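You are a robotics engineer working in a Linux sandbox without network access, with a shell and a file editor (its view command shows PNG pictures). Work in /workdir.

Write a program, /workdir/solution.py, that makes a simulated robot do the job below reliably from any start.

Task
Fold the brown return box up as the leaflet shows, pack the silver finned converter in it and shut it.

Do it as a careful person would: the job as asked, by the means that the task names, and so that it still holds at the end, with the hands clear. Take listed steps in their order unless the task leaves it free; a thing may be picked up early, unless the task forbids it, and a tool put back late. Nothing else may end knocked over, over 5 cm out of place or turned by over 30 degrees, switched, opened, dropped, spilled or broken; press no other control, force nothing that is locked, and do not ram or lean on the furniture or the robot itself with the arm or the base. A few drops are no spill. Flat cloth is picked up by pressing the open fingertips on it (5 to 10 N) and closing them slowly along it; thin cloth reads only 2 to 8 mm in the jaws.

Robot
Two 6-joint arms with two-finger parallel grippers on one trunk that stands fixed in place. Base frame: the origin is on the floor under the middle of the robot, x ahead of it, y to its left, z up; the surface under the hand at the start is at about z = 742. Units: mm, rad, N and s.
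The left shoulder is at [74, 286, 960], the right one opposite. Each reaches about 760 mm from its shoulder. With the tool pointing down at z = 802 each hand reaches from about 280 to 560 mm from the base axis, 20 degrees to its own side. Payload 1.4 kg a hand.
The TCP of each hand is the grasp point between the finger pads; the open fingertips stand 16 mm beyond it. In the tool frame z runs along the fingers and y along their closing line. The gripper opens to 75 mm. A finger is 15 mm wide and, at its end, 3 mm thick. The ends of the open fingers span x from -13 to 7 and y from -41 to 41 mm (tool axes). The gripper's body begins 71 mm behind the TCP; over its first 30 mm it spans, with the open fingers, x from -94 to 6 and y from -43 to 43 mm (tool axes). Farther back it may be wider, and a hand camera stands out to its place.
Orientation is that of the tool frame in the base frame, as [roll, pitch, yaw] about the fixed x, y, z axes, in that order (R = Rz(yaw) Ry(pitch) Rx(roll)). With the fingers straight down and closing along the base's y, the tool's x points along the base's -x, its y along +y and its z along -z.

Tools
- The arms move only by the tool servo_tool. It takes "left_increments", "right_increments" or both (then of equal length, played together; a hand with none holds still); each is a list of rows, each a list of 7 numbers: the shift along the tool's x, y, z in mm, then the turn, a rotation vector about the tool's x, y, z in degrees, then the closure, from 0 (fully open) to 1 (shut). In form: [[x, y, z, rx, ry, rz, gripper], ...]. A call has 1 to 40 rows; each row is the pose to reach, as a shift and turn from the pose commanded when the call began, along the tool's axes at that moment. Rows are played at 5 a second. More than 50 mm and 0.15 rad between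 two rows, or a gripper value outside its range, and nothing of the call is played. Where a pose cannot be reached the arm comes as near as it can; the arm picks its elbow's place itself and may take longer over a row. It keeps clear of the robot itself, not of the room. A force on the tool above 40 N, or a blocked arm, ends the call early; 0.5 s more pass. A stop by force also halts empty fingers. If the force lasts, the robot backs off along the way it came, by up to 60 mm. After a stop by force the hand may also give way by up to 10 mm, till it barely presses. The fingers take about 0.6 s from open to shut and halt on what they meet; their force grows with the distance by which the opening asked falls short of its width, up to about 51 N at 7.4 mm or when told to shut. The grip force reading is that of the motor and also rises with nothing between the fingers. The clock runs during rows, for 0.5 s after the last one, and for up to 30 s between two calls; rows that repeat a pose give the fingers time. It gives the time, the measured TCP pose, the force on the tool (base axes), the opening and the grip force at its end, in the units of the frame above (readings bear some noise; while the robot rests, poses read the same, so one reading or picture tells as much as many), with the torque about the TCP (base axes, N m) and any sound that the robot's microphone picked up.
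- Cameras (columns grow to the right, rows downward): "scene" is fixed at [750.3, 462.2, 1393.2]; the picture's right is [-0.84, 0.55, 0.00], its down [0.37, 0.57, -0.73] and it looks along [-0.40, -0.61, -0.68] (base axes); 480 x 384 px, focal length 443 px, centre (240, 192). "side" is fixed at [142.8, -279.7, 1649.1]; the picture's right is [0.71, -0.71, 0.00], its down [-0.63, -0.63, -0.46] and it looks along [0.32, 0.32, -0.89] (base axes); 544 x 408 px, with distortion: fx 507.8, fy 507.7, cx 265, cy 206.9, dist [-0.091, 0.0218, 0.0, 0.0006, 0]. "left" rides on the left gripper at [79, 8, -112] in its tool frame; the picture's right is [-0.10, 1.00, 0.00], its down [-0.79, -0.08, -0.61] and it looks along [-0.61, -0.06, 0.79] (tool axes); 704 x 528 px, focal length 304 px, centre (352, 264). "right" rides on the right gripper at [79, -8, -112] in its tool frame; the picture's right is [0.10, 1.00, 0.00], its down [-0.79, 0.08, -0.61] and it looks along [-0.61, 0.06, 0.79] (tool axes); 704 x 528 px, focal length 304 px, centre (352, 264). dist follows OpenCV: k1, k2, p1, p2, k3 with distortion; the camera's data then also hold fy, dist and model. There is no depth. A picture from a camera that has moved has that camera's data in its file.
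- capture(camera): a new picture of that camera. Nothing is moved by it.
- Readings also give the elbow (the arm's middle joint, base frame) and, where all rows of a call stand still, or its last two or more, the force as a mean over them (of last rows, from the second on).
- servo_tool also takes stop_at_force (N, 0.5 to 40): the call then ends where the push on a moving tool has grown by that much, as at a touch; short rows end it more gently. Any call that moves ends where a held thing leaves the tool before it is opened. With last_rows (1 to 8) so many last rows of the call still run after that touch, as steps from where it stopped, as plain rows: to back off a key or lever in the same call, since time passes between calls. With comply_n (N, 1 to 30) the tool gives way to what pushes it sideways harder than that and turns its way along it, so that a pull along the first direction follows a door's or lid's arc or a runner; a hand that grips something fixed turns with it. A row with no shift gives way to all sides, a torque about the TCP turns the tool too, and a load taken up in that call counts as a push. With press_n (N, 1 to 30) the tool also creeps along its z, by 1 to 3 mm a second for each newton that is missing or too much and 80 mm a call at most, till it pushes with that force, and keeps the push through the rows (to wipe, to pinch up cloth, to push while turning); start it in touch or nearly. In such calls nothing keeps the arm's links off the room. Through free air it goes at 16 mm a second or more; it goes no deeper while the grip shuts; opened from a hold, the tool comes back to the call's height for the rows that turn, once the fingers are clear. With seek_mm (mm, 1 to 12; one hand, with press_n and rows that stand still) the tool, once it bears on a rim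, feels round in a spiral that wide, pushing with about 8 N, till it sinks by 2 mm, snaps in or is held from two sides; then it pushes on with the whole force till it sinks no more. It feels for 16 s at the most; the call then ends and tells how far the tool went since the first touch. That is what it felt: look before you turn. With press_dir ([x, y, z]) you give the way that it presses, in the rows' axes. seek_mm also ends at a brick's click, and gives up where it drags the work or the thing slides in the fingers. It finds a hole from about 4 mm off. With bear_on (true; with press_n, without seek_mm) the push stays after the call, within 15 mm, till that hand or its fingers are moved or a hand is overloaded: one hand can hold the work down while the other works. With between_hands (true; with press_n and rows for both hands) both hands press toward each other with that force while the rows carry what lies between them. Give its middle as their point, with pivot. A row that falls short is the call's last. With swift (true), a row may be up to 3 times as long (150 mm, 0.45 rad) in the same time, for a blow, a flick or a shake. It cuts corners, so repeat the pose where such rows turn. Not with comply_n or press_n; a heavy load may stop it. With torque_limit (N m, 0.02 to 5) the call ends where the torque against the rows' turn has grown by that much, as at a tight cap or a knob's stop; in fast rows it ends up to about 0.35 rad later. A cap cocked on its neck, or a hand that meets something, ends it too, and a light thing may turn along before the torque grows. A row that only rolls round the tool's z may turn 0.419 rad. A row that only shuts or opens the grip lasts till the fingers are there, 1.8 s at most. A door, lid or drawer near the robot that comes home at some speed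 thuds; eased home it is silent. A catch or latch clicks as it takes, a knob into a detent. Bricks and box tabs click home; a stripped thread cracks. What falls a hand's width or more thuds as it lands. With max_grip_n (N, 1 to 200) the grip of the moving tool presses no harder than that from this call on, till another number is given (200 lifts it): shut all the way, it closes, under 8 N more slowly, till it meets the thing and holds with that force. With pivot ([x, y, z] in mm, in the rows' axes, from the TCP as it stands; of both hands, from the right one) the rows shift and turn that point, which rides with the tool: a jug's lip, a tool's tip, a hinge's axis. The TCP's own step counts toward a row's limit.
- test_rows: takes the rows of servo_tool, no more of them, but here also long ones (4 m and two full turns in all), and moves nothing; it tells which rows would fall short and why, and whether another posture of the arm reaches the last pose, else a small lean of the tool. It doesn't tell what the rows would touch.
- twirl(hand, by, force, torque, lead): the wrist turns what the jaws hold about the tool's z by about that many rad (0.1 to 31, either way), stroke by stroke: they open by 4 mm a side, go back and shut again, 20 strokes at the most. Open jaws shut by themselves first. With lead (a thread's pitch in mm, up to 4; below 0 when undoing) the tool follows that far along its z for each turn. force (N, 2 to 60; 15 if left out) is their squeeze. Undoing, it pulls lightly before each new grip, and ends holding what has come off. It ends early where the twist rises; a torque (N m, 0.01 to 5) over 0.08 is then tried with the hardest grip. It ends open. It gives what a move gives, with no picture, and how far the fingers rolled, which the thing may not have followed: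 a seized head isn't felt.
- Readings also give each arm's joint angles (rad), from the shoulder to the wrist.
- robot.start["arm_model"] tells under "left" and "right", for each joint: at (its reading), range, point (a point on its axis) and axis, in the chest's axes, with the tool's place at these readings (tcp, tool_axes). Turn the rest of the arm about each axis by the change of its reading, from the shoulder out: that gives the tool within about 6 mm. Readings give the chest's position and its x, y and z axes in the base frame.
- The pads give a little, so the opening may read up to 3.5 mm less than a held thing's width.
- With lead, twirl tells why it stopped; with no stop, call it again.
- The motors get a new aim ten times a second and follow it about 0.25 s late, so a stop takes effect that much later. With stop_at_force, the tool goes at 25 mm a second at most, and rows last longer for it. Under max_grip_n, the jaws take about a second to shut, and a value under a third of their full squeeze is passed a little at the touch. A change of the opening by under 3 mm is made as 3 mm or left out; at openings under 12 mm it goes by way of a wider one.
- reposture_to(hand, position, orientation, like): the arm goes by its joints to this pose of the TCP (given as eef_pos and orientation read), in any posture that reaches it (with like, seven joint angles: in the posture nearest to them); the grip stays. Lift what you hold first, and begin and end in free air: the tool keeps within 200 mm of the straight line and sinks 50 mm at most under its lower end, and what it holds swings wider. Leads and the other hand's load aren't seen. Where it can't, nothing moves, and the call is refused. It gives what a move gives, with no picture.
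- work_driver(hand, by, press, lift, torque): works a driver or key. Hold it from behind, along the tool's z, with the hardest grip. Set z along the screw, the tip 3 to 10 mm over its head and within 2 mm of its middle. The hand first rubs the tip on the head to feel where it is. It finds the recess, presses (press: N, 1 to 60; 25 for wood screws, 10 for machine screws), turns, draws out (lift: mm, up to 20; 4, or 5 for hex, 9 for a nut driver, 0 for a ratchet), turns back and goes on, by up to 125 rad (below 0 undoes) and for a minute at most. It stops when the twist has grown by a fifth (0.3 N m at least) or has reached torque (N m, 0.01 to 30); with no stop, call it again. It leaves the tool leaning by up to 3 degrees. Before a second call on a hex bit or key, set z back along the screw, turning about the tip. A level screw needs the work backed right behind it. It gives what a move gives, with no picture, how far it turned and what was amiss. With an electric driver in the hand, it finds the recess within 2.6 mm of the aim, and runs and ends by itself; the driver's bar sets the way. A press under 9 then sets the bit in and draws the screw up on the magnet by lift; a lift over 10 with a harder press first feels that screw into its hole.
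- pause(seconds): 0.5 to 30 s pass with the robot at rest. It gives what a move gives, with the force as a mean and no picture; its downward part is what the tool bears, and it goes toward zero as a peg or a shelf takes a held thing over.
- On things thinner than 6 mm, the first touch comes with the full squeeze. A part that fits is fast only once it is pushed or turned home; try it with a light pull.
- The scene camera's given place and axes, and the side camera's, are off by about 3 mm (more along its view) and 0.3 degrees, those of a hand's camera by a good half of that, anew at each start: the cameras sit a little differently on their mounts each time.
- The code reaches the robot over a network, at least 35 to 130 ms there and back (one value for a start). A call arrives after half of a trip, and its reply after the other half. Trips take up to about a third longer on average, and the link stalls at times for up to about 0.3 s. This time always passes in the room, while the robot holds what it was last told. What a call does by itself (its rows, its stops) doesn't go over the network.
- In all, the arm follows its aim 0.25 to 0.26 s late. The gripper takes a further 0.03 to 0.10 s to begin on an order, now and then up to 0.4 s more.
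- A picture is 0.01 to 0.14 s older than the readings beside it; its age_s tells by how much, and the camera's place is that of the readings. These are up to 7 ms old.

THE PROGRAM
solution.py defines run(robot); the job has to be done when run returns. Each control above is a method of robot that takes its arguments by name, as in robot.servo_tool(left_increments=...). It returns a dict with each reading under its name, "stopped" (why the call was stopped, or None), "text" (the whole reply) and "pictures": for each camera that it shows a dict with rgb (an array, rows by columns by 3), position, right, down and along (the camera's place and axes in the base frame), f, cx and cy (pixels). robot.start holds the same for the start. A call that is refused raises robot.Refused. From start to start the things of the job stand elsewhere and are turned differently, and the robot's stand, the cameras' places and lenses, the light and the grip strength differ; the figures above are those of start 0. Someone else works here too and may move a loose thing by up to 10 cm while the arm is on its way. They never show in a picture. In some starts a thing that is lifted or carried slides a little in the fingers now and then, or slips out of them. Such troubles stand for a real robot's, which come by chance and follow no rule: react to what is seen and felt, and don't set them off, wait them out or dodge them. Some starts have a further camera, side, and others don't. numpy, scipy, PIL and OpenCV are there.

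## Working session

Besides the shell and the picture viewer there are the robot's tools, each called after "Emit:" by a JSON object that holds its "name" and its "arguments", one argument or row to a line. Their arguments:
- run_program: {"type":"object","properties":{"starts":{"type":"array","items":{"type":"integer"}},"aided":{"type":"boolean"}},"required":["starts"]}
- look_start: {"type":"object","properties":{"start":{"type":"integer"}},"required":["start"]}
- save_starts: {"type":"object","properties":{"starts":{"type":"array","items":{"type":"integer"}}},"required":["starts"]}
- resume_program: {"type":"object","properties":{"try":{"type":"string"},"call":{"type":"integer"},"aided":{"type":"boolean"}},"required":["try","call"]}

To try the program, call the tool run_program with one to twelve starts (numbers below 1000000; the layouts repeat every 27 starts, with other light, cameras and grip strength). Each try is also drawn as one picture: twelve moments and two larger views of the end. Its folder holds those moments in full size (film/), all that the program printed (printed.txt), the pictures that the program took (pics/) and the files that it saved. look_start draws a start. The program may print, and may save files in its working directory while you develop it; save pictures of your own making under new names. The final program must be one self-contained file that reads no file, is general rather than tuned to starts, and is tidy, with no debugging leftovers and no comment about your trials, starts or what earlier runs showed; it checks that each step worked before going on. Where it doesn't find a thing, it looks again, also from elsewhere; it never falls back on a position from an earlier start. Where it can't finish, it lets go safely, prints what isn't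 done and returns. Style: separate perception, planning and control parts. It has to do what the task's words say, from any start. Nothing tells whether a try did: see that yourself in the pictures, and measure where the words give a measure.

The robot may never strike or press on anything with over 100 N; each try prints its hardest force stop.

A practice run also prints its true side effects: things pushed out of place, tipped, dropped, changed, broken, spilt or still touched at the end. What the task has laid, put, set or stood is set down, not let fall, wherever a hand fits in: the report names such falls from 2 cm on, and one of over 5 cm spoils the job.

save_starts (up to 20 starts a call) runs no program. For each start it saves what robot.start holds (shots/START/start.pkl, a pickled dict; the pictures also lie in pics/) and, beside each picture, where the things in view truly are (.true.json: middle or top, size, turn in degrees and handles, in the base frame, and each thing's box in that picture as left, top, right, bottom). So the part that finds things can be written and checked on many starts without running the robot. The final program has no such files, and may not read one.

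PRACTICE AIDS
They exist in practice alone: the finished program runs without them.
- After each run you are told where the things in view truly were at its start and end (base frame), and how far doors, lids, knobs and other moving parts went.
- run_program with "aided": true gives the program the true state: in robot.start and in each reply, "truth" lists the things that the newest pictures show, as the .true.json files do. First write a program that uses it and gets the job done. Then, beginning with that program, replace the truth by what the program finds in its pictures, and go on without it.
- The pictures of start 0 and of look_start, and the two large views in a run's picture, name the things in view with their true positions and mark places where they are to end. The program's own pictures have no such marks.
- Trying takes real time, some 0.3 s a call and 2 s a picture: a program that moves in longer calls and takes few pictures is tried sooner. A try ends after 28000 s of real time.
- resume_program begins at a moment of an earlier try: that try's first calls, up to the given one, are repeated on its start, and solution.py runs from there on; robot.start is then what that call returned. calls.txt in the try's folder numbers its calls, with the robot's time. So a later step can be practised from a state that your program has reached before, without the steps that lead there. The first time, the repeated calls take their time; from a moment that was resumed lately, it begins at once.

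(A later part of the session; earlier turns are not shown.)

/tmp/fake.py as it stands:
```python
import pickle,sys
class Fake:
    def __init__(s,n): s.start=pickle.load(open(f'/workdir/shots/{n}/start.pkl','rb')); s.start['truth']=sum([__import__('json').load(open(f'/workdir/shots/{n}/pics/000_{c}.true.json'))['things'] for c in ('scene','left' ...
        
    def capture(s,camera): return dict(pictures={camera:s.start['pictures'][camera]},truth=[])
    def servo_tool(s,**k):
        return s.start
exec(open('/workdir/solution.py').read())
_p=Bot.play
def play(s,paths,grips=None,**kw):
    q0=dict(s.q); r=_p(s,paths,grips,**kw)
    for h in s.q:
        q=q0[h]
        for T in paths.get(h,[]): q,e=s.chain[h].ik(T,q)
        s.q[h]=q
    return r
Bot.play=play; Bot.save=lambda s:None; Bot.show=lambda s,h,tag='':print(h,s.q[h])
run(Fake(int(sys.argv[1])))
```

```bash
cd /workdir; cat dev/common.py dev/main.py dev/fake.py dev/clear.py
```

```text
def cs(a): return np.cos(np.radians(a)), np.sin(np.radians(a))
def park(g, s, z=130):
    return spot(g.B, (-10, s * 215, z), tool(-s * 65, 20, 0))
def rise(g, h, dz, opening=None):
    a = g.now[h]
    return Aim(shift([0, 0, dz]) @ a.T, opening)
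def angle(g, name, default):
    return g.truth[name]['now'] if name in g.truth and not FAKE else default
def locate(g):
    if FAKE: return
    t = truth_of(g.last)
    pairs = [((0, 0), t['box']['centre'][:2])] if 'box' in t else []
    pairs += [(p, t[k]['pivot'][:2]) for k, p in (('left side', (0, 81.5)), ('right side', (0, -81.5)), ('front wall', (-49, 0)), ('back wall', (49, 0))) if k in t]
    if len(pairs) < 3: print('not located'); return
    a, b = (np.array([complex(*p[i]) for p in pairs]) for i in (0, 1))
    w = np.angle(((b - b.mean()) * (a - a.mean()).conj()).sum()); c = b.mean() - a.mean() * np.exp(1j * w)
    g.B = box_pose([c.real, c.imag, w])
def hold(g, s, u, v, force, az=82, tilt=36, opening=45, high=70):
    h = HAND[s]; R = tool(-s * az, tilt, 0); at = lambda z, f=0: spot(g.B, (u, v, z), R, opening, (0, 0, -f), x=7)
    g.move(h, [at(high), at(14)], hold=1)
    g.move(h, [at(3), at(3, force / 2), at(3, force)], 5, 1); g.show(h, 'hold', g.B); locate(g)
def ease(g, h):
    a = g.now[h]; return [Aim(a.T, None, a.F / 2, a.at), Aim(a.T, None, a.F * 0, a.at)]
def unhold(g, s):
    h = HAND[s]; g.move(h, ease(g, h) + [rise(g, h, 70), park(g, s)])
class Stroke:
    """Aims for a finger pad that folds a flat panel up about the crease through `at`; `out` is the heading from crease to edge."""
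    def __init__(s, g, h, at, out, width, effort, yaw, lean=0, opening=30):
        s.g, s.h, s.r, s.T, s.opening = g, h, width, effort, opening
        s.C = g.B @ pose(rz(out), [*at, 0]); s.R = rx(lean) @ rz(yaw - out) @ DOWN; s.finger = np.sign(s.R[0, 1])
        s.x = 0 if not lean else (7 if s.R[2, 0] < 0 else -5)
    def aim(s, d, z, fd=0, fz=0, tilt=4): return spot(s.C, (d, 0, z), ry(tilt) @ s.R, s.opening, (fd, 0, fz), s.finger, s.x)
    def prise(s, top=36):
        g, h, r, at = s.g, s.h, s.r, s.aim; N = 4 * s.T
        g.move(h, [at(r + 10, 70), at(r + 9, 14)], hold=1)
        g.move(h, at(r + 7, 1, 0, -3), 5, 1)
        g.move(h, [at(r, 0, -2, -3), at(r - 1, 0, -0.4 * N, -3), at(r - 2, 0, -0.7 * N, -4), at(r - 3, 0, -N, -4)], 3, 1); g.show(h, 'push', g.B)
        def arc(a, N):
            c, n = cs(a); ft = min(a / 14, 1.3) * s.T
            return at((r - 2) * c, r * n, -N * c - ft * n, -N * n + ft * c + 1.5)
        g.move(h, [arc(a, 0.86 * N) for a in range(0, top + 1, 3)], 5, 1); g.show(h, 'lift', g.B)
        g.move(h, [arc(top, 0.4 * N), at(r - 2, r / 2), at(r + 10, r / 2 - 3)], 6)
    def along(s, a, tilt, load=1., depth=8):
        c, n = cs(a); T = s.T * load; N = T / np.tan(np.radians(np.clip(a + tilt, 16, 90)))
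        ec, en = cs(max(a, 90 - tilt))
        return s.aim(s.r * c + 1.5 * n - depth * ec, max(1.5 + s.r * n - 1.5 * c - depth * en, 0.5), -N * c - T * n, -N * n + T * c, tilt)
    def sweep(s, top, tilt, start=12, end_tilt=None):
        g, h, r = s.g, s.h, s.r; t = lambda a: tilt if end_tilt is None else np.interp(a, [60, 130], [tilt, end_tilt])
        g.move(h, [s.aim(r + 9, 3, tilt=tilt), s.aim(r + 4, 1, 0, -2, tilt)], 6, 1); g.show(h, 'seat', g.B)
        g.move(h, [s.along(start, tilt, 0.4)] + [s.along(a, t(a)) for a in (*range(start, 48, 4), *range(48, top, 10), top)], 10, 2); g.show(h, 'top', g.B)
    def leave(s, top, tilt):
        s.g.move(s.h, [s.along(top - 15, tilt, 0), s.along(min(top - 30, 100), tilt, 0), s.aim(10, s.r + 5, tilt=tilt), s.aim(18, 75, tilt=tilt)], 12); s.g.show(s.h, 'off', s.g.B)
def side(g, s):
    k = Stroke(g, HAND[s], (0, s * 81.5), s * 90, 38, 3.5, 0)
    k.prise(); k.sweep(148, 30); k.leave(140, 30)
def feasible(g, h, aim):
    return g.model[h].solve(aim.T, g.qd[h], 0.06)[1] < 0.5
def in_panel(B, name, angles, p, z, x, opening):
    """Fingers astride a panel: tips at its point p, pointing along z (flat blank's axes)."""
    z, x = np.array(z, float), np.array(x, float)
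    return Aim(B @ panel_frames(angles)[name] @ pose(np.array([x, np.cross(z, x), z]).T, [*p, THICK / 2]), opening)
def ear(g, s, e, h=None, top=160):
    h = h or HAND[s]; wall = HAND[s] + ' side'; name = HAND[s] + (' front ear' if e < 0 else ' back ear'); th0 = angle(g, wall, 68)
    def at(a, th, opening, up=0, flip=1):
        return in_panel(g.B, name, {wall: th, name: a}, (e * 79, s * (81.5 + 17 + up)), (0, -s, 0), (-e * flip, 0, 0), opening)
    best = None
    for flip in (1, -1):
        ok = []; q = g.qd[h]
        for a in range(0, top + 1, 5):
            q, err = g.model[h].solve(at(a, 80, 0, 0, flip).T, q, 0.06)
            if err < 0.5: ok.append(a)
        if ok and (best is None or len(ok) > len(best[1])): best = flip, ok
    flip, ok = best; a0, a1 = ok[0] + 5 * (ok[0] > 0), ok[-1]; print('ear', name, flip, a0, a1)
    first = lambda up: Aim(pose(at(a0, 80, 0, 0, flip).T[:3, :3], at(0, th0, 0, up).T[:3, 3]), 36)
    g.move(h, [first(55), first(2)], hold=1); g.show(h, 'down', g.B)
    g.move(h, [at(a0, 78, 14, 0, flip), at(a0, 80, 0, 0, flip)], 8, 2); g.show(h, 'pinch %.1f' % g.last[h + '_opening'], g.B)
    g.move(h, [at(a, 80, 0, 0, flip) for a in range(a0, a1 + 1, 5)], 8, 2); g.show(h, 'turned', g.B)
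    g.move(h, [at(a, 80, 0, 0, flip) for a in range(a1, 99, -7)] + [at(95, 76, 20, 0, flip)] * 3 + [at(95, 76, 24, 55, flip)], 12); g.show(h, 'off', g.B)
def slide(g, h, goal, u=0, f=15, az=-60, opening=70):
    at = lambda B, z, f=0, side=(0, 0): spot(B, (u, 0, z), tool(az, 0, 0), opening, B[:3, :3].T @ (*side, -f))
    g.move(h, [at(g.B, 70), at(g.B, 14)], hold=1); g.move(h, [at(g.B, 3), at(g.B, 3, f / 2), at(g.B, 3, f)], 5, 1); g.show(h, 'press', g.B)
    B = box_pose(goal); d = (at(B, 3).point() - at(g.B, 3).point())[:2]; pull = 0.42 * f * d / max(np.linalg.norm(d), 5)
    g.move(h, [at(g.B, 3, f, pull / 2), at(g.B, 3, f, pull), at(B, 3, f, pull)], 5, 2, turn=0.04); g.show(h, 'drag', B)
    g.move(h, [at(B, 3, f)], 5, 2); g.show(h, 'drag', B)
    g.move(h, [at(B, 3, f / 2), at(B, 3, 0), rise(g, h, 70), park(g, 1 if h == 'left' else -1)]); locate(g)
    if FAKE: g.B = B
def drag(g):
    g.go(left=park(g, 1), right=park(g, -1)); g.snap('scene'); g.snap('side')
    slide(g, 'left', [362, 92, 0])
def left_side(g):
    hold(g, -1, 0, -42, 22); side(g, 1); g.move('left', park(g, 1)); unhold(g, -1)
def right_side(g):
    hold(g, 1, 0, 42, 22); side(g, -1)
def ears(g):
    g.move('right', park(g, -1)); unhold(g, 1)
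    for s in (-1, 1):
        hold(g, -s, 150, -s * 72, 15, az=70, tilt=40, opening=40); ear(g, s, -1); ear(g, s, 1); g.move(HAND[s], park(g, s)); unhold(g, -s)
def reach(g, h, aims, margin=0.06):
    """How many of the aims, from the first on, the hand can reach."""
    q = g.qd[h]
    for k, a in enumerate(aims):
        q, err = g.model[h].solve(a.T, q, margin)
        if err > 0.5: return k
    return len(aims)
def carry(g, goals):
    """Slide the box through these poses, holding a side wall."""
    Bs = [g.B] + [box_pose([x, y, np.radians(w)]) for x, y, w in goals]
    while len(Bs) > 1:
        def at(s, flip, B, th, opening=0, up=0):
            return in_panel(B, HAND[s] + ' side', {HAND[s] + ' side': th}, (0, s * (81.5 + 18 + up)), (0, -s, 0), (-flip, 0, 0), opening)
        n, h, s, flip = max((reach(g, h, [at(s, flip, Bs[0], 78, 0, 55)] + [at(s, flip, B, 78) for B in Bs]) - 1, h, s, flip) for h in HANDS for s in (1, -1) for flip in (1, -1))
        print('carry', n, h, s, flip); assert n > 1
        th0 = angle(g, HAND[s] + ' side', 66); a = lambda *k: at(s, flip, *k)
        first = lambda up: Aim(pose(a(g.B, 78).T[:3, :3], a(g.B, th0 + 3, 0, up).T[:3, 3]), 36)
        g.move(h, [first(55), first(2)], hold=1)
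        g.move(h, [a(g.B, 76, 14), a(g.B, 78)], 8, 2); g.show(h, 'pinch', g.B)
        g.move(h, [a(B, 78, 0, 2) for B in Bs[:n]], 10, 2, turn=0.08); Bs = Bs[n - 1:]; g.B = Bs[0]; g.show(h, 'there', g.B)
        g.move(h, [a(g.B, 75, 20)] * 3 + [a(g.B, 75, 24, 55)], 12); g.show(h, 'off', g.B)
        g.move(h, park(g, 1 if h == 'left' else -1))
def turn(g):
    carry(g, [(364 + w / 4, 85 - w / 6, w) for w in range(10, 91, 10)]); g.snap('scene'); g.snap('side'); g.pause(0.5); locate(g)
def park(g, s, z=130):
    return spot(shift([350, 85, 740]), (0, s * 215, z), tool(-s * 65, 20, 0))
def press(g, h, u, v, force, az, tilt=36, opening=45, high=70, side=(0, 0)):
    R = tool(az, tilt, 0); at = lambda z, f=0: spot(g.B, (u, v, z), R, opening, (0, 0, -f), x=7)
    g.move(h, [at(high), at(14)], hold=1)
    g.move(h, [at(3), at(3, force / 2), at(3, force)], 5, 1); g.show(h, 'hold', g.B); locate(g)
def chain(w, b):
    iw = min(12, b / 2) + max(0, b - 147)
    return panel_frames({'front wall': w, 'wall top': b - iw, 'inner wall': iw})
def pad(g, u, z, tilt, opening, fu=0, fz=0, v=8, finger=-1):
    """The outer (or inner) finger's tip at u, z; the jaws close along u."""
    R = ry(-tilt) @ rz(-90) @ DOWN
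    return spot(g.B, (u, v, z), R, opening, (fu, 0, fz), finger * np.sign(R[0, 1]))
def postures(g, h, aim, margin=0.06):
    out = []
    for q6 in (0, -1.6, 1.6):
        q, e = g.model[h].solve(aim.T, np.array([0, 0.9, 1.0, 1.0, 1.57, q6]), margin)
        if e < 0.5: return q
def reach2(g, h, aims, margin=0.06):
    q = postures(g, h, aims[0], margin)
    if q is None: return 0
    for k, a in enumerate(aims):
        q, err = g.model[h].solve(a.T, q, margin)
        if err > 0.5: return k
    return len(aims)
def hop(g, h, aim, lift=40):
    m = g.model[h]; a, b = g.qd[h], postures(g, h, aim); n = int(np.abs(b - a).max() / 0.1) + 3; o = g.now[h].opening
    g.play({h: [Aim(shift([0, 0, lift * np.sin(np.pi * t) ** 0.5]) @ m.tip(a + (b - a) * t), o + ((aim.opening or 0) - o) * t) for t in np.linspace(0, 0.9999, n)[1:]]})
FAKE = False
def run(robot):
    stages = list(STAGES)
    if FROM:
        S = pickle.load(open('/workdir/runs/%s/state_%s.pkl' % FROM, 'rb'))
        g = Rig(robot, S['start']); g.calls = S['calls']; g.truth = S['truth']
        for h in HANDS: g.model[h].x, g.model[h].tip_in_camera = S['model'][h]
        g.cmd, g.qc, g.qd = S['cmd'], S['qc'], S['qd']; g.now = {h: Aim(**a) for h, a in S['now'].items()}
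        g.B = S['B']; stages = stages[[f.__name__ for f in stages].index(FROM[1]) + 1:]
    else:
        g = Rig(robot); c = CAL[START]; g.B = box_pose(c['box'])
        for h in HANDS: g.model[h].x, g.model[h].tip_in_camera = map(np.array, c[h])
    try:
        for f in stages:
            f(g); print('==', f.__name__, 'call', g.calls, 't=%.0f' % g.last['time_s'])
            pickle.dump(dict(start=g.start, calls=g.calls, truth=g.truth, B=g.B, model={h: (m.x, m.tip_in_camera) for h, m in g.model.items()}, **g.state()), open('state_%s.pkl' % f.__name__, 'wb'))
    finally:
        g.save()
import sys,pickle,numpy as np
src=open('/workdir/solution.py').read(); G={}; exec(src,G); exec(open('/workdir/dev/clear.py').read(),G); G['CHECK']=G['clearance']; G['FROM']=None; G['FAKE']=True
from scipy.spatial.transform import Rotation as Rot
class R:
    class Refused(Exception): pass
    def __init__(s,n):
        s.start=pickle.load(open(f'/workdir/shots/{n}/start.pkl','rb')); s.cur={k:v for k,v in s.start.items() if k not in('truth','arm_model')}
        s.cur['text']='time_s'; s.cur['stopped']=None
        s.ch={h:G['Chain'](s.start,h) for h in('left','right')}
    def servo_tool(s,**k):
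        s.cur=dict(s.cur)
        for h in('left','right'):
            rows=k.get(h+'_increments')
            if not rows: continue
            assert len(rows)<=40
            T0=G['read_pose'](s.cur,h); q=np.array(s.cur[h+'_joint angles'])[G['Chain'].JOINTS]; prev=np.eye(4)
            for r in rows:
                D=G['pose'](Rot.from_rotvec(np.radians(r[3:6])).as_matrix(),r[:3]); T=T0@D
                d=np.linalg.inv(prev)@D; prev=D
                assert np.linalg.norm(d[:3,3])<50 and np.linalg.norm(G['rotvec'](d[:3,:3]))<0.15,('row too long',d)
                q,e=s.ch[h].ik(T,q,0)
            s.cur[h+'_eef_pos']=T[:3,3]; s.cur[h+'_orientation']=Rot.from_matrix(T[:3,:3]).as_euler('xyz'); s.cur[h+'_joint angles']=np.insert(q,2,0)
            n=len(rows); s.cur[h+'_opening']=75*(1-rows[-1][6])
        s.cur['time_s']+=n*.2+.5
        return s.cur
    def pause(s,seconds): return s.cur
    def capture(s,camera): return dict(pictures=s.start['pictures'])
import os; os.chdir('/tmp')
G['run'](R(int(sys.argv[1])))

# offline clearance model
from scipy.spatial import cKDTree
def _box(x, y, d, step=6):
    g = [np.linspace(a, b, max(2, int(abs(b - a) / step) + 1)) for a, b in (x, y, d)]
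    P = np.stack(np.meshgrid(*g, indexing='ij'), -1).reshape(-1, 3)
    on = sum((P[:, i] == g[i][0]) | (P[:, i] == g[i][-1]) for i in range(3)) > 0
    return P[on] * [1, 1, -1]
_F = []
for d in np.r_[0:30:3, 30:82:6]:
    x0 = np.interp(d, [0, 20, 40, 58, 66], [-6, -20, -40, -65, -94]); t = np.interp(d, [0, 20, 40, 60], [3, 6, 13, 27])
    for x in np.linspace(x0, 7, int((7 - x0) / 5) + 2):
        _F += [(x, 0, -d), (x, t, -d)]
_F = np.array(_F)
_BODY = np.vstack([_box((-90, 6), (-48, 48), (82, 107), 8), _box((60, 102), (-24, 24), (108, 150), 8), _box((-14, 66), (-4, 4), (129, 137), 8)] +
                  [[(-44 + 31 * np.cos(a), 31 * np.sin(a), -d) for a in np.arange(0, 6.28, .4)] for d in range(107, 200, 10)])
def hand_points(opening):
    f = _F + [0, opening / 2, 0]
    return np.vstack([f, f * [1, -1, 1], _BODY])
def arm_points(m, q):
    _, P, _ = m.chain.frames(q + m.x[:6]); P = P + m.x[6:9]
    seg = lambda a, b: [a + (b - a) * t for t in np.linspace(0, 1, 8)]
    return np.array(seg(P[2], P[3]) + seg(P[3], P[4]) + seg(P[4], P[5]))
def panel_gap(P, B, angles, skip=()):
    best = (1e9, '')
    for name, F in panel_frames(angles).items():
        if name in skip: continue
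        L = apply(inv(B @ F), P); poly = np.array(PANELS[name][3]); lo, hi = np.r_[poly.min(0), 0], np.r_[poly.max(0), 3]
        d = np.linalg.norm(np.maximum(np.maximum(lo - L, L - hi), 0), axis=1).min()
        best = min(best, (d, name))
    return best
def clearance(rig, Q):
    n = len(next(iter(Q.values()))); worst = dict(hands=1e9, shelf=1e9, table=1e9, joint=1e9)
    for k in range(n):
        H, A = {}, {}
        for h in HANDS:
            q, a = (Q[h][k][0], Q[h][k][2]) if h in Q else (rig.qd[h], rig.now[h])
            L = hand_points(a.opening); H[h] = apply(rig.model[h].tip(q), L); A[h] = arm_points(rig.model[h], q)
            worst['table'] = min(worst['table'], H[h][L[:, 2] < -30, 2].min() - 740)
            S = H[h]; worst['shelf'] = min(worst['shelf'], np.hypot(np.maximum(S[:, 0] - 165, 0), np.maximum(S[:, 2] - 855, 0)).min())
            if h in Q:
                c = rig.model[h].chain; worst['joint'] = min(worst['joint'], np.degrees(np.minimum(Q[h][k][1] - c.lo, c.hi - Q[h][k][1]).min()))
        tl, tr = cKDTree(H['left']), cKDTree(H['right'])
        d = min(tl.query(H['right'])[0].min(), tl.query(A['right'])[0].min() - 40, tr.query(A['left'])[0].min() - 40, cKDTree(A['left']).query(A['right'])[0].min() - 70)
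        worst['hands'] = min(worst['hands'], d)
    bad = {k: round(v) for k, v in worst.items() if v < dict(hands=15, shelf=15, table=8, joint=3)[k]}
    if bad: print('   !! call', rig.calls + 1, bad)
```

```bash
cd /workdir; cat dev/e19.py; cat dev/explore.py; cat /tmp/x2.py
```

```text
START, FROM = 1, ('054_start1', 'raise_lid')
def swing(g, h, s, e, goal, th=80):
    wall = HAND[s] + ' side'; name = HAND[s] + (' front ear' if e < 0 else ' back ear'); th0 = angle(g, wall, 68); now = angle(g, name, 0)
    def at(a, th, opening, up=0, flip=1):
        return in_panel(g.B, name, {wall: th, name: a}, (e * 79, s * (81.5 + 17 + up)), (0, -s, 0), (-e * flip, 0, 0), opening)
    first = lambda a, flip, up: Aim(pose(at(a, th, 0, 0, flip).T[:3, :3], at(now, th0, 0, up).T[:3, 3]), 36)
    d = 5 * np.sign(goal - now); runs = []
    for flip in (1, -1):
        for skew in range(0, 10):
            A = np.arange(now + skew * d, goal + d / 2, d); n = reach(g, h, [first(A[0], flip, 55)] + [at(a, th, 0, 0, flip) for a in A]) - 1
            if n > 0: runs.append((n + skew, -skew, flip, A[:n])); break
    _, _, flip, A = max(runs, key=lambda r: r[:3]); print('swing', name, flip, A[0], A[-1])
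    g.move(h, [first(A[0], flip, 55), first(A[0], flip, 2)], hold=1); g.show(h, 'down', g.B)
    g.move(h, [at(A[0], th - 2, 14, 0, flip), at(A[0], th, 0, 0, flip)], 8, 2); g.show(h, 'pinch %.1f' % g.last[h + '_opening'], g.B)
    g.move(h, [at(a, th, 0, 0, flip) for a in A], 8, 2); g.show(h, 'turned', g.B)
    rest = 0.62 * A[-1] - d
    g.move(h, [at(a, th, 0, 0, flip) for a in np.arange(A[-1], rest, -1.4 * d)] + [at(rest, th - 4, 20, 0, flip)] * 3 + [at(rest, th - 4, 24, 55, flip)], 12); g.show(h, 'off', g.B)
def ears(g):
    g.move('right', park(g, -1)); unhold(g, 1)
    for s in (-1, 1):
        hold(g, -s, 150, -s * 72, 15, az=70, tilt=40, opening=40); swing(g, HAND[s], s, -1, 160); swing(g, HAND[s], s, 1, -130, 88); g.move(HAND[s], park(g, s)); unhold(g, -s)
def props(g):
    press(g, 'right', -105, 0, 15, 0, 44, 50)
    for s in (1, -1): swing(g, 'left', s, 1, -130, 88)
    g.move('left', park(g, 1)); unhold(g, -1); g.snap('left'); g.snap('right')
def holder(g, force=27, u=34, v=12):
    at = lambda z, f=0: pad(g, u, z, -44, 0, 0, -f, v, 0)
    g.move('left', [at(70), at(16)], hold=1)
    g.move('left', [at(5), at(5, force / 2), at(5, force)], 5, 1); g.show('left', 'hold', g.B); locate(g)
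V = 12
def front_up(g):
    holder(g); h = 'right'; N = 12
    at = lambda u, z, fu=0, fz=0: pad(g, u, z, 6, 40, fu, fz, V)
    g.move(h, [at(-139, 70), at(-138, 14)], hold=1)
    g.move(h, at(-136, 1, 0, -3), 5, 1)
    g.move(h, [at(-129, 0, 2, -3), at(-128, 0, 0.4 * N, -3), at(-127, 0, 0.7 * N, -4), at(-127, 0, N, -4)], 3, 1); g.show(h, 'push', g.B)
    def arc(t):
        p = apply(chain(0.4 * t, 0.6 * t)['inner wall'], (-129, 0, 0)); z = p[2]
        return at(p[0] + 2, z, np.interp(z, [15, 50], [N, 5]), np.interp(z, [0, 10, 30, 50], [1, 2, 1.5, 1.5]))
    g.move(h, [arc(t) for t in np.arange(0, 24.1, 2)], 5, 1); g.show(h, 'lift', g.B)
    g.move(h, [arc(t) for t in np.arange(26, 60.1, 3)], 5, 1); g.show(h, 'lift', g.B)
    g.move(h, [at(-95, 54, 3.5, 1), at(-60, 62, 3, 0)], 5, 1); g.show(h, 'lift', g.B)
    g.move(h, [at(-95, 52), at(-125, 52), at(-155, 45)], 8); g.show(h, 'rest', g.B); g.snap(h)
def on_chain(g, w, b, tilt, opening, f, rho=25, pull=0):
    wt = np.interp(b, [0, 20, 70, 150, 180], [0, 10, 58, 72, 90])
    F = panel_frames({'front wall': w, 'wall top': wt, 'inner wall': b - wt})['inner wall']; p = apply(F, (-94 - rho, 0, 0)); n = F[:3, 2] * f + F[:3, 0] * pull; c, s_ = cs(tilt)
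    back = np.interp(w + b, [120, 200], [3, 0])
    return pad(g, p[0] - back * c, p[2] - back * s_, tilt, opening, n[0], n[2], V, 1)
def bend(g):
    h = 'right'; at = lambda *a, **k: on_chain(g, *a, **k)
    tip = lambda u, z, fu=0, fz=0: pad(g, u, z, 32, 34, fu, fz, V, 1)
    g.move(h, [tip(-150, 45), tip(-135, 30), tip(-118, 32), tip(-106, 38, 2, 1), tip(-94, 48, 2.5, 1)], 8, 1); g.show(h, 'seat', g.B)
    g.move(h, [at(w, 10, 32, 34, 2.6) for w in range(62, 87, 6)], 6, 1); g.show(h, 'up', g.B)
    for b, tilt, opening, f in ((15, 32, 34, 4), (35, 32, 36, 5.5), (55, 32, 38, 6), (72, 30, 39, 7), (85, 30, 39, 8)):
        g.follow(h, [at(92, b, tilt, opening, f)], 2, 2, tag='roll %d' % b, B=g.B)
    g.bias[h] *= 0
    g.move(h, [at(90, 60, 32, 40, 2), at(75, 45, 32, 40, 0), tip(-60, 68), tip(-95, 66)], 8, 1); g.show(h, 'rest', g.B); g.snap(h)
def roll(g):
    h = 'right'; at = lambda *a, **k: on_chain(g, *a, rho=28, **k)
    g.move(h, [at(w, b, 32, 42, f) for w, b, f in ((40, 40, 0), (46, 44, 0), (58, 52, 1), (70, 60, 2))], 6, 1); g.show(h, 'up', g.B)
    for w, b, tilt, opening, f in ((80, 68, 32, 42, 3), (85, 76, 32, 42, 4), (87, 90, 28, 42, 7), (88, 104, 20, 40, 8), (88, 120, 10, 36, 8)):
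        g.follow(h, [at(w, b, tilt, opening, f)], 2, 2, tag='roll %d' % b, B=g.B)
        if b == 104: g.snap(h)
        if not FAKE and not 70 < angle(g, 'front wall', 90) < 112: return
    g.bias[h] *= 0
    g.move(h, [pad(g, -51.5, 8, 0, 29, 0, -5, V)], 4, 1); g.show(h, 'down', g.B)
    g.move(h, [pad(g, -51, 7, 0, 20, 0, -2, V), pad(g, -51, 9, 0, 14, 0, 1, V)], 1, 1); g.show(h, 'squeeze %.1f' % g.last[h + '_opening'], g.B)
def click(g):
    h = 'right'
    def at(z, fz=0, o=0): return pad(g, -45.7, z, 0, o, 0, fz, V, 0)
    for n in (16, 24, 34, 50):
        g.move(h, [at(8, 3, 15), at(19, 3, 15)], 3, 1, options=dict(max_grip_n=200)); g.show(h, 'lift %.1f' % g.last[h + '_opening'], g.B)
        g.move(h, at(18), 2, 5, options=dict(max_grip_n=n)); g.show(h, 'grip %d %.1f' % (n, g.last[h + '_opening']), g.B)
        g.move(h, [at(17, -0.5 * n), at(14, -min(n, 28)), at(6, -min(n, 28))], 2, 2); g.show(h, 'push %.1f' % g.last[h + '_opening'], g.B)
        if 'click' in g.last['text']: break
    g.move(h, [at(10, 0, 20)] * 3 + [at(70, 0, 28)], 8, 2, options=dict(max_grip_n=200)); g.show(h, 'off', g.B); g.snap(h)
STAGES = [drag, left_side, right_side, ears, turn, front_up, bend, roll, click]

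def bar(g, force=24):
    at = lambda z, f=0: pad(g, -35, z, 70, 0, 0, -f, -10, 0)
    g.move('right', [at(80), at(48)], hold=1)
    g.move('right', [at(40), at(40, force / 2), at(40, force)], 5, 1); g.show('right', 'bar', g.B); locate(g)
def swing_in(g, h, s, now, goal=172, th=88):
    wall = HAND[s] + ' side'; name = HAND[s] + ' back ear'; now = angle(g, name, now)
    def at(a, opening, up=0, flip=1):
        c, n = cs(9)
        return in_panel(g.B, name, {wall: th, name: a}, (81, s * (81.5 + 19 + up)), (n, -s * c, 0), (-flip * c, -flip * s * n, 0), opening)
    first = lambda a, flip, up: Aim(pose(at(a, 0, 0, flip).T[:3, :3], at(now, 0, up).T[:3, 3]), 36)
    runs = []
    for flip in (1, -1):
        for skew in range(0, 10):
            A = np.arange(now + skew * 5, goal + 2.5, 5); n = reach(g, h, [first(A[0], flip, 55)] + [at(a, 0, 0, flip) for a in A]) - 1
            if n > 0: runs.append((n + skew, -skew, flip, A[:n])); break
    _, _, flip, A = max(runs, key=lambda r: r[:3]); print('swing', name, flip, A[0], A[-1])
    g.move(h, [first(A[0], flip, 55), first(A[0], flip, 2)], hold=1); g.show(h, 'down', g.B)
    g.move(h, [at(A[0], 14, 0, flip), at(A[0], 0, 0, flip)], 8, 2); g.show(h, 'pinch %.1f' % g.last[h + '_opening'], g.B)
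    g.move(h, [at(a, 0, 0, flip) for a in A], 8, 2); g.show(h, 'turned', g.B)
    rest = 0.62 * A[-1] - 5
    g.move(h, [at(a, 0, 0, flip) for a in np.arange(A[-1], rest, -7)] + [at(rest, 20, 0, flip)] * 3 + [at(rest, 24, 55, flip)], 12); g.show(h, 'off', g.B)
    return A[-1], rest
def back_ears(g):
    g.move('left', ease(g, 'left') + [rise(g, 'left', 80)]); bar(g)
    for s in (1, -1):
        top, rest = swing_in(g, 'left', s, -55)
        if top < 155: swing_in(g, 'left', s, rest)
    g.move('left', park(g, 1)); g.snap('left')

def pitched(g, p): return g.B @ shift([-50.5, 0, 0]) @ pose(ry(-p), [0, 0, 0]) @ shift([50.5, 0, 0]) @ inv(g.B)
def clamp(g):
    h = 'right'; at = lambda z, o, f=0: pad(g, -45.7, z, 0, o, 0, -f, 0, 0)
    g.move(h, ease(g, h) + [rise(g, h, 40)], 10, 1); locate(g)
    g.move(h, [at(85, 36), at(52, 36)], hold=1); g.move(h, at(14, 36), 10, 1)
    g.move(h, at(14, 0), 10, 6, options=dict(max_grip_n=30)); g.show(h, 'clamp %.1f' % g.last[h + '_opening'], g.B); locate(g)
def raise_lid(g):
    clamp(g); H = g.now['right']; h = 'left'
    g.move('right', Aim(pitched(g, 10) @ H.T, 0), 5, 1, turn=0.04); g.show('right', 'pitched', g.B)
    def at(r, e, f=0):
        c, n = cs(e); return pad(g, 49 + r * c, 1.5 + r * n, -np.interp(e, [20, 70], [56, 45]), 0, -f * n, f * c, 0, 0)
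    g.move(h, [pad(g, 235, 90, -56, 0, 0, 0, 0, 0), pad(g, 232, 18, -56, 0, 0, 0, 0, 0)], hold=1)
    g.move(h, [at(135, 6), at(132, 14, 1), at(130, 20, 1)], 8, 1); g.show(h, 'under', g.B)
    g.move('right', Aim(H.T, 0, (0, 0, -8)), 5, 1, turn=0.04); g.show('right', 'level', g.B)
    g.move(h, [at(np.interp(e, [20, 60], [130, 115]), e, 1.4) for e in range(25, 81, 5)], 10, 1); g.show(h, 'up', g.B)
    g.move(h, [at(115, e, 1.6) for e in (85, 90, 95, 100)], 10, 2); g.show(h, 'top', g.B)
    g.move(h, [at(115, e) for e in range(90, 29, -10)] + [pad(g, 215, 60, -50, 0, 0, 0, 0, 0), pad(g, 215, 150, -45, 0, 0, 0, 0, 0)], 15, 1); g.show(h, 'off', g.B); g.snap('left'); g.snap('scene')
STAGES += [back_ears, raise_lid]

def lid_angles(g, bw=43, l=1): return {'back wall': angle(g, 'back wall', bw), 'lid': angle(g, 'lid', l)}

def wing(g, s, now, goal, leans, flips, least=0):
    h = 'left'; name = HAND[s] + ' lid wing'; L = lid_angles(g); now = angle(g, name, now)
    def at(a, lean, flip, opening, up=0):
        c, n = cs(lean)
        return in_panel(g.B, name, {**L, name: a}, (144 + up * c, s * (100 + up * n)), (-c, -s * n, 0), (flip * n, -flip * s * c, 0), opening)
    def first(a, lean, flip, up):
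        T = at(a, lean, flip, 0).T; return Aim(pose(T[:3, :3], at(now, lean, flip, 0).T[:3, 3] - T[:3, 2] * up), 44)
    runs = []
    for lean in leans:
        for flip in flips:
            for skew in range(least, 51, 5):
                A = np.arange(now + skew, goal + 2.5, 5); n = reach2(g, h, [first(A[0], lean, flip, 50)] + [at(a, lean, flip, 0) for a in A]) - 1
                if n > 0: runs.append((min(A[n - 1], 165 if flip > 0 else 125), lean, -skew, flip, A[:n])); break
    top, lean, _, flip, A = max(runs, key=lambda r: r[:4]); A = A[A <= top]; print('wing', s, 'lean', lean, 'flip', flip, A[0], A[-1])
    hop(g, h, first(A[0], lean, flip, 50)); g.move(h, [first(A[0], lean, flip, 2)], 12, 1); g.show(h, 'down', g.B)
    g.move(h, [at(A[0], lean, flip, 14), at(A[0], lean, flip, 0)], 8, 2); g.show(h, 'pinch %.1f' % g.last[h + '_opening'], g.B)
    for part in (A[A <= 135], A[(A > 135) & (A <= 150)], A[A > 150]):
        if len(part): g.move(h, [at(a, lean, flip, 0) for a in part], 8, 2); g.show(h, 'turned %d' % part[-1], g.B)
    rest = 0.6 * (min(A[-1], 160) - 13)
    g.move(h, [at(a, lean, flip, 0) for a in np.arange(A[-1], rest, -7)] + [at(rest, lean, flip, 20)] * 3 + [at(rest, lean, flip, 24, 50)], 12); g.show(h, 'off', g.B)
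    return A[-1], rest
def shift_box(g, goal):
    h = 'right'; H = g.now[h]; B = box_pose([*goal[:2], np.radians(goal[2])]); T = B @ inv(g.B) @ H.T
    g.move(h, [Aim(shift([0, 0, 4]) @ H.T, 0), Aim(shift([0, 0, 4]) @ T, 0), Aim(T, 0, (0, 0, -10))], 10, 2, turn=0.06); g.B = B; locate(g); g.show(h, 'moved', g.B)
def wings(g):
    shift_box(g, (445, -10, 118))
    wing(g, 1, 0, 165, (25,), (1,), 35); wing(g, -1, 0, 165, (25,), (1,))
    hop(g, 'left', pad(g, 215, 150, -45, 75, 0, 0, 0, 0)); g.snap('left')
STAGES += [wings]
import pickle, numpy as np
src=open('/workdir/solution.py').read(); exec(src)
start=pickle.load(open('/workdir/shots/1/start.pkl','rb'))
M={h:ArmModel(start,h) for h in HANDS}
Q0={h:np.array([0,0.9,1.0,1.0,1.57,0.]) for h in HANDS}
def ok(h,aim,margin=0.06):
    for q6 in (0,):
        q=Q0[h].copy(); q,e=M[h].solve(aim.T,q,margin)
        if e<0.5: return True
    for q6 in (-1.6,1.6):
        q=Q0[h].copy(); q[5]=q6; q,e=M[h].solve(aim.T,q,margin)
        if e<0.5: return True
    return False
def spans(A,flags):
    out=[];st=None
    for a,f in zip(list(A)+[None],list(flags)+[False]):
        if f and st is None: st=a
        if not f and st is not None: out.append('%d..%d'%(st,last)); st=None
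        last=a
    return ','.join(out) or '-'
exec(open('/workdir/dev/explore.py').read()); exec(open('/workdir/dev/clear.py').read())
A=np.arange(0,171,10)
def sol(h,aim):
    for q6 in (0,-1.6,1.6):
        q=Q0[h].copy(); q[5]=q6; q,e=M[h].solve(aim.T,q,0.06)
        if e<0.5: return q
def good(aim,tree,ra):
    q=sol('left',aim)
    if q is None: return False
    P=apply(aim.T,hand_points(30)); a=arm_points(M['left'],q)
    if np.hypot(np.maximum(P[:,0]-165,0),np.maximum(P[:,2]-855,0)).min()<15: return False
    return min(tree.query(P)[0].min(), tree.query(a)[0].min()-40, cKDTree(P).query(ra)[0].min()-40)>15
class G: pass
for (x0,y0,yaw) in ((400,40,110),(400,30,125),(410,10,140),(400,-20,125)):
  B=box_pose([x0,y0,np.radians(yaw)]); g=G(); g.B=B
  H=pad(g,-45.7,14,0,9,0,0,0,0); qr=sol('right',H)
  if qr is None: print(x0,y0,yaw,'no clamp'); continue
  tree=cKDTree(apply(H.T,hand_points(9))); ra=arm_points(M['right'],qr)
  for e in (43,):
    for s in (1,-1):
        row=[]
        for flip in (1,):
            for lean in (0,10,20,30,40):
                c,n=cs(lean)
                f=[good(in_panel(B,HAND[s]+' lid wing',{'back wall':e,HAND[s]+' lid wing':a},(144,s*100),(-c,-s*n,0),(flip*n,-flip*s*c,0),0),tree,ra) for a in A]
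                row.append('l%d %s'%(lean,spans(A,f)))
        print(x0,y0,yaw,'e',e,'s',s,' | '.join(row))
  for e in (15,25,43):
    f=[good(in_panel(B,'lid flap',{'back wall':e,'lid flap':a},(188,0),(-1,0,0),(0,fl,0),0),tree,ra) for fl in (1,-1) for a in A]
    print('   flap e',e,spans(A,f[:18]),'|',spans(A,f[18:]))
```

```bash
cd /workdir; ls runs/056_start1 runs/056_start1/pics v | head -80; cat shots/1/pics/000_scene.true.json | python3 -c "
import json,sys
d=json.load(sys.stdin)
for t in (d if isinstance(d,list) else d.get('things',d)): print(t)
"
```

```text
runs/056_start1:
calls.txt
film
film.png
log.pkl
pics
printed.txt
solution.py
state_wings.pkl

runs/056_start1/pics:
184_scene.json
184_scene.png
203_left.json
203_left.png

v:
a.png
b.png
m.png
scene0.png
scene1.png
scene2.png
{'name': 'brown return box', 'centre': [386.0, 92.0, 741.0], 'size': [163.0, 98.0, 3.0], 'yaw': -77.0, 'tilt': 0, 'foot_top_z': [740.0, 743.0], 'box': [204, 206, 252, 252]}
{'name': 'silver finned converter', 'centre': [328.0, -132.0, 752.0], 'size': [102.0, 50.0, 24.0], 'yaw': 17.0, 'tilt': 0, 'foot_top_z': [740.0, 764.0], 'box': [286, 186, 297, 202]}
{'name': 'brown return box inside', 'top': [387.0, 93.0, 743.0], 'size': [136.0, 61.0], 'yaw': -77.0}
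{'name': 'brown return box left side', 'centre': [364.0, 191.0, 741.0], 'moves': 'turns', 'axis': [0.98, 0.22, 0.0], 'pivot': [368.0, 172.0, 741.0], 'now': 0.0, 'shut_open': [90.0, 0.0], 'box': [199, 243, 232, 261]}
{'name': 'brown return box left front ear', 'centre': [296.0, 175.0, 741.0], 'handles': [[281.0, 164.0, 741.0]], 'moves': 'turns', 'axis': [-0.22, 0.98, 0.0], 'pivot': [319.0, 181.0, 741.0], 'now': -0.0, 'shut_open': [90.0, 0.0], 'box': [228, 252, 246, 264]}
{'name': 'brown return box right front ear', 'centre': [340.0, -21.0, 741.0], 'handles': [[322.0, -20.0, 741.0]], 'moves': 'turns', 'axis': [-0.22, 0.98, 0.0], 'pivot': [363.0, -16.0, 741.0], 'now': -0.0, 'shut_open': [90.0, 0.0]}
{'name': 'brown return box left back ear', 'centre': [430.0, 205.0, 741.0], 'handles': [[447.0, 201.0, 741.0]], 'moves': 'turns', 'axis': [0.22, -0.98, 0.0], 'pivot': [408.0, 201.0, 741.0], 'now': 0.0, 'shut_open': [90.0, 0.0], 'box': [188, 239, 204, 251]}
{'name': 'brown return box front wall', 'centre': [319.0, 77.0, 741.0], 'moves': 'turns', 'axis': [-0.22, 0.98, 0.0], 'pivot': [338.0, 82.0, 741.0], 'now': -0.0, 'shut_open': [90.0, 0.0], 'box': [233, 214, 260, 256]}
{'name': 'brown return box wall top', 'centre': [297.0, 73.0, 741.0], 'moves': 'turns', 'axis': [-0.22, 0.98, 0.0], 'pivot': [301.0, 73.0, 741.0], 'now': -0.0, 'shut_open': [90.0, 0.0], 'box': [245, 225, 260, 256]}
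{'name': 'brown return box back wall', 'centre': [452.0, 107.0, 741.0], 'moves': 'turns', 'axis': [0.22, -0.98, 0.0], 'pivot': [434.0, 103.0, 741.0], 'now': 0.0, 'shut_open': [90.0, 0.0], 'box': [192, 204, 224, 242]}
{'name': 'brown return box inner wall', 'centre': [276.0, 68.0, 741.0], 'handles': [[266.0, 66.0, 741.0]], 'moves': 'turns', 'axis': [-0.22, 0.98, 0.0], 'pivot': [294.0, 72.0, 741.0], 'now': 0.0, 'shut_open': [90.0, 0.0], 'box': [247, 228, 264, 259]}
{'name': 'brown return box right side', 'centre': [408.0, -6.0, 741.0], 'moves': 'turns', 'axis': [-0.98, -0.22, 0.0], 'pivot': [404.0, 13.0, 741.0], 'now': 0.0, 'shut_open': [90.0, 0.0], 'box': [225, 198, 254, 214]}
{'name': 'brown return box left lid wing', 'centre': [497.0, 209.0, 741.0], 'handles': [[503.0, 220.0, 741.0]], 'moves': 'turns', 'axis': [0.98, 0.22, 0.0], 'pivot': [497.0, 196.0, 741.0], 'now': 0.0, 'shut_open': [90.0, 0.0], 'box': [169, 230, 191, 241]}
{'name': 'brown return box lid', 'centre': [514.0, 121.0, 741.0], 'moves': 'turns', 'axis': [0.22, -0.98, 0.0], 'pivot': [471.0, 111.0, 741.0], 'now': 0.0, 'shut_open': [90.0, 0.0], 'box': [168, 196, 210, 238]}
{'name': 'burnt fan', 'centre': [279.0, -280.0, 754.0], 'size': [69.0, 60.0, 25.0], 'yaw': -96.0, 'tilt': 0, 'foot_top_z': [742.0, 767.0], 'box': [302, 161, 326, 183]}
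{'name': 'tray', 'centre': [410.0, -260.0, 754.0], 'size': [104.0, 120.0, 24.0], 'yaw': -90.0, 'tilt': 0, 'foot_top_z': [742.0, 766.0], 'box': [261, 145, 302, 175]}
```

```bash
cd /workdir; tail -40 runs/056_start1/printed.txt
```

```text
moved r -45.4 -0.9 12.3 F -0.3 0.3 -6.2 |ls=90 rs=90 lfe=90 rfe=90 lbe=88 rbe=85 fw=90 bw=42 wt=94 iw=86 lf=1| 440 -7 118 0
wing 1 lean 25 flip 1 35.4 160.4
down l 122.6 101.4 66.7 F -1.6 -1.2 -2.7 || 
pinch 1.7 l 112.3 96.8 74.9 F -0.3 -0.4 -0.8 |llw=34 bw=39 l=4| 
turned 130 l 106.6 59.0 80.3 F -0.2 0.8 0.3 |llw=127 bw=40 l=2| 439 -7 118 0
turned 145 l 109.6 54.5 76.8 F -0.7 0.9 -0.2 |llw=142| 439 -8 118 0
turned 160 l 113.1 51.5 72.1 F -0.6 0.8 0.4 |llw=156 l=1 lf=-6| 439 -8 119 0
off l 123.1 79.2 126.6 F 0.2 0.0 1.0 |llw=84 lf=-1| 
wing -1 lean 25 flip 1 0.2 160.2
down l 125.3 -101.6 66.4 F -0.9 0.2 -0.4 || 439 -8 118 0
pinch 1.7 l 125.2 -101.6 65.8 F -1.7 0.4 -0.9 |l=-0| 
turned 130 l 113.3 -60.6 78.6 F -2.3 -3.1 -4.1 |rlw=128 bw=33 l=6| 440 -8 118 0
turned 145 l 116.3 -56.8 74.0 F -2.0 -2.7 -2.6 |rlw=143 bw=32| 441 -8 117 0
turned 160 l 120.2 -54.4 68.7 F -1.9 -2.2 -1.3 |rlw=157 bw=34 l=5 lf=-5| 
off l 130.2 -78.7 121.9 F -0.2 0.1 0.6 |rlw=84 bw=36 l=1 lf=-1| 
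== wings call 157 t=428
```

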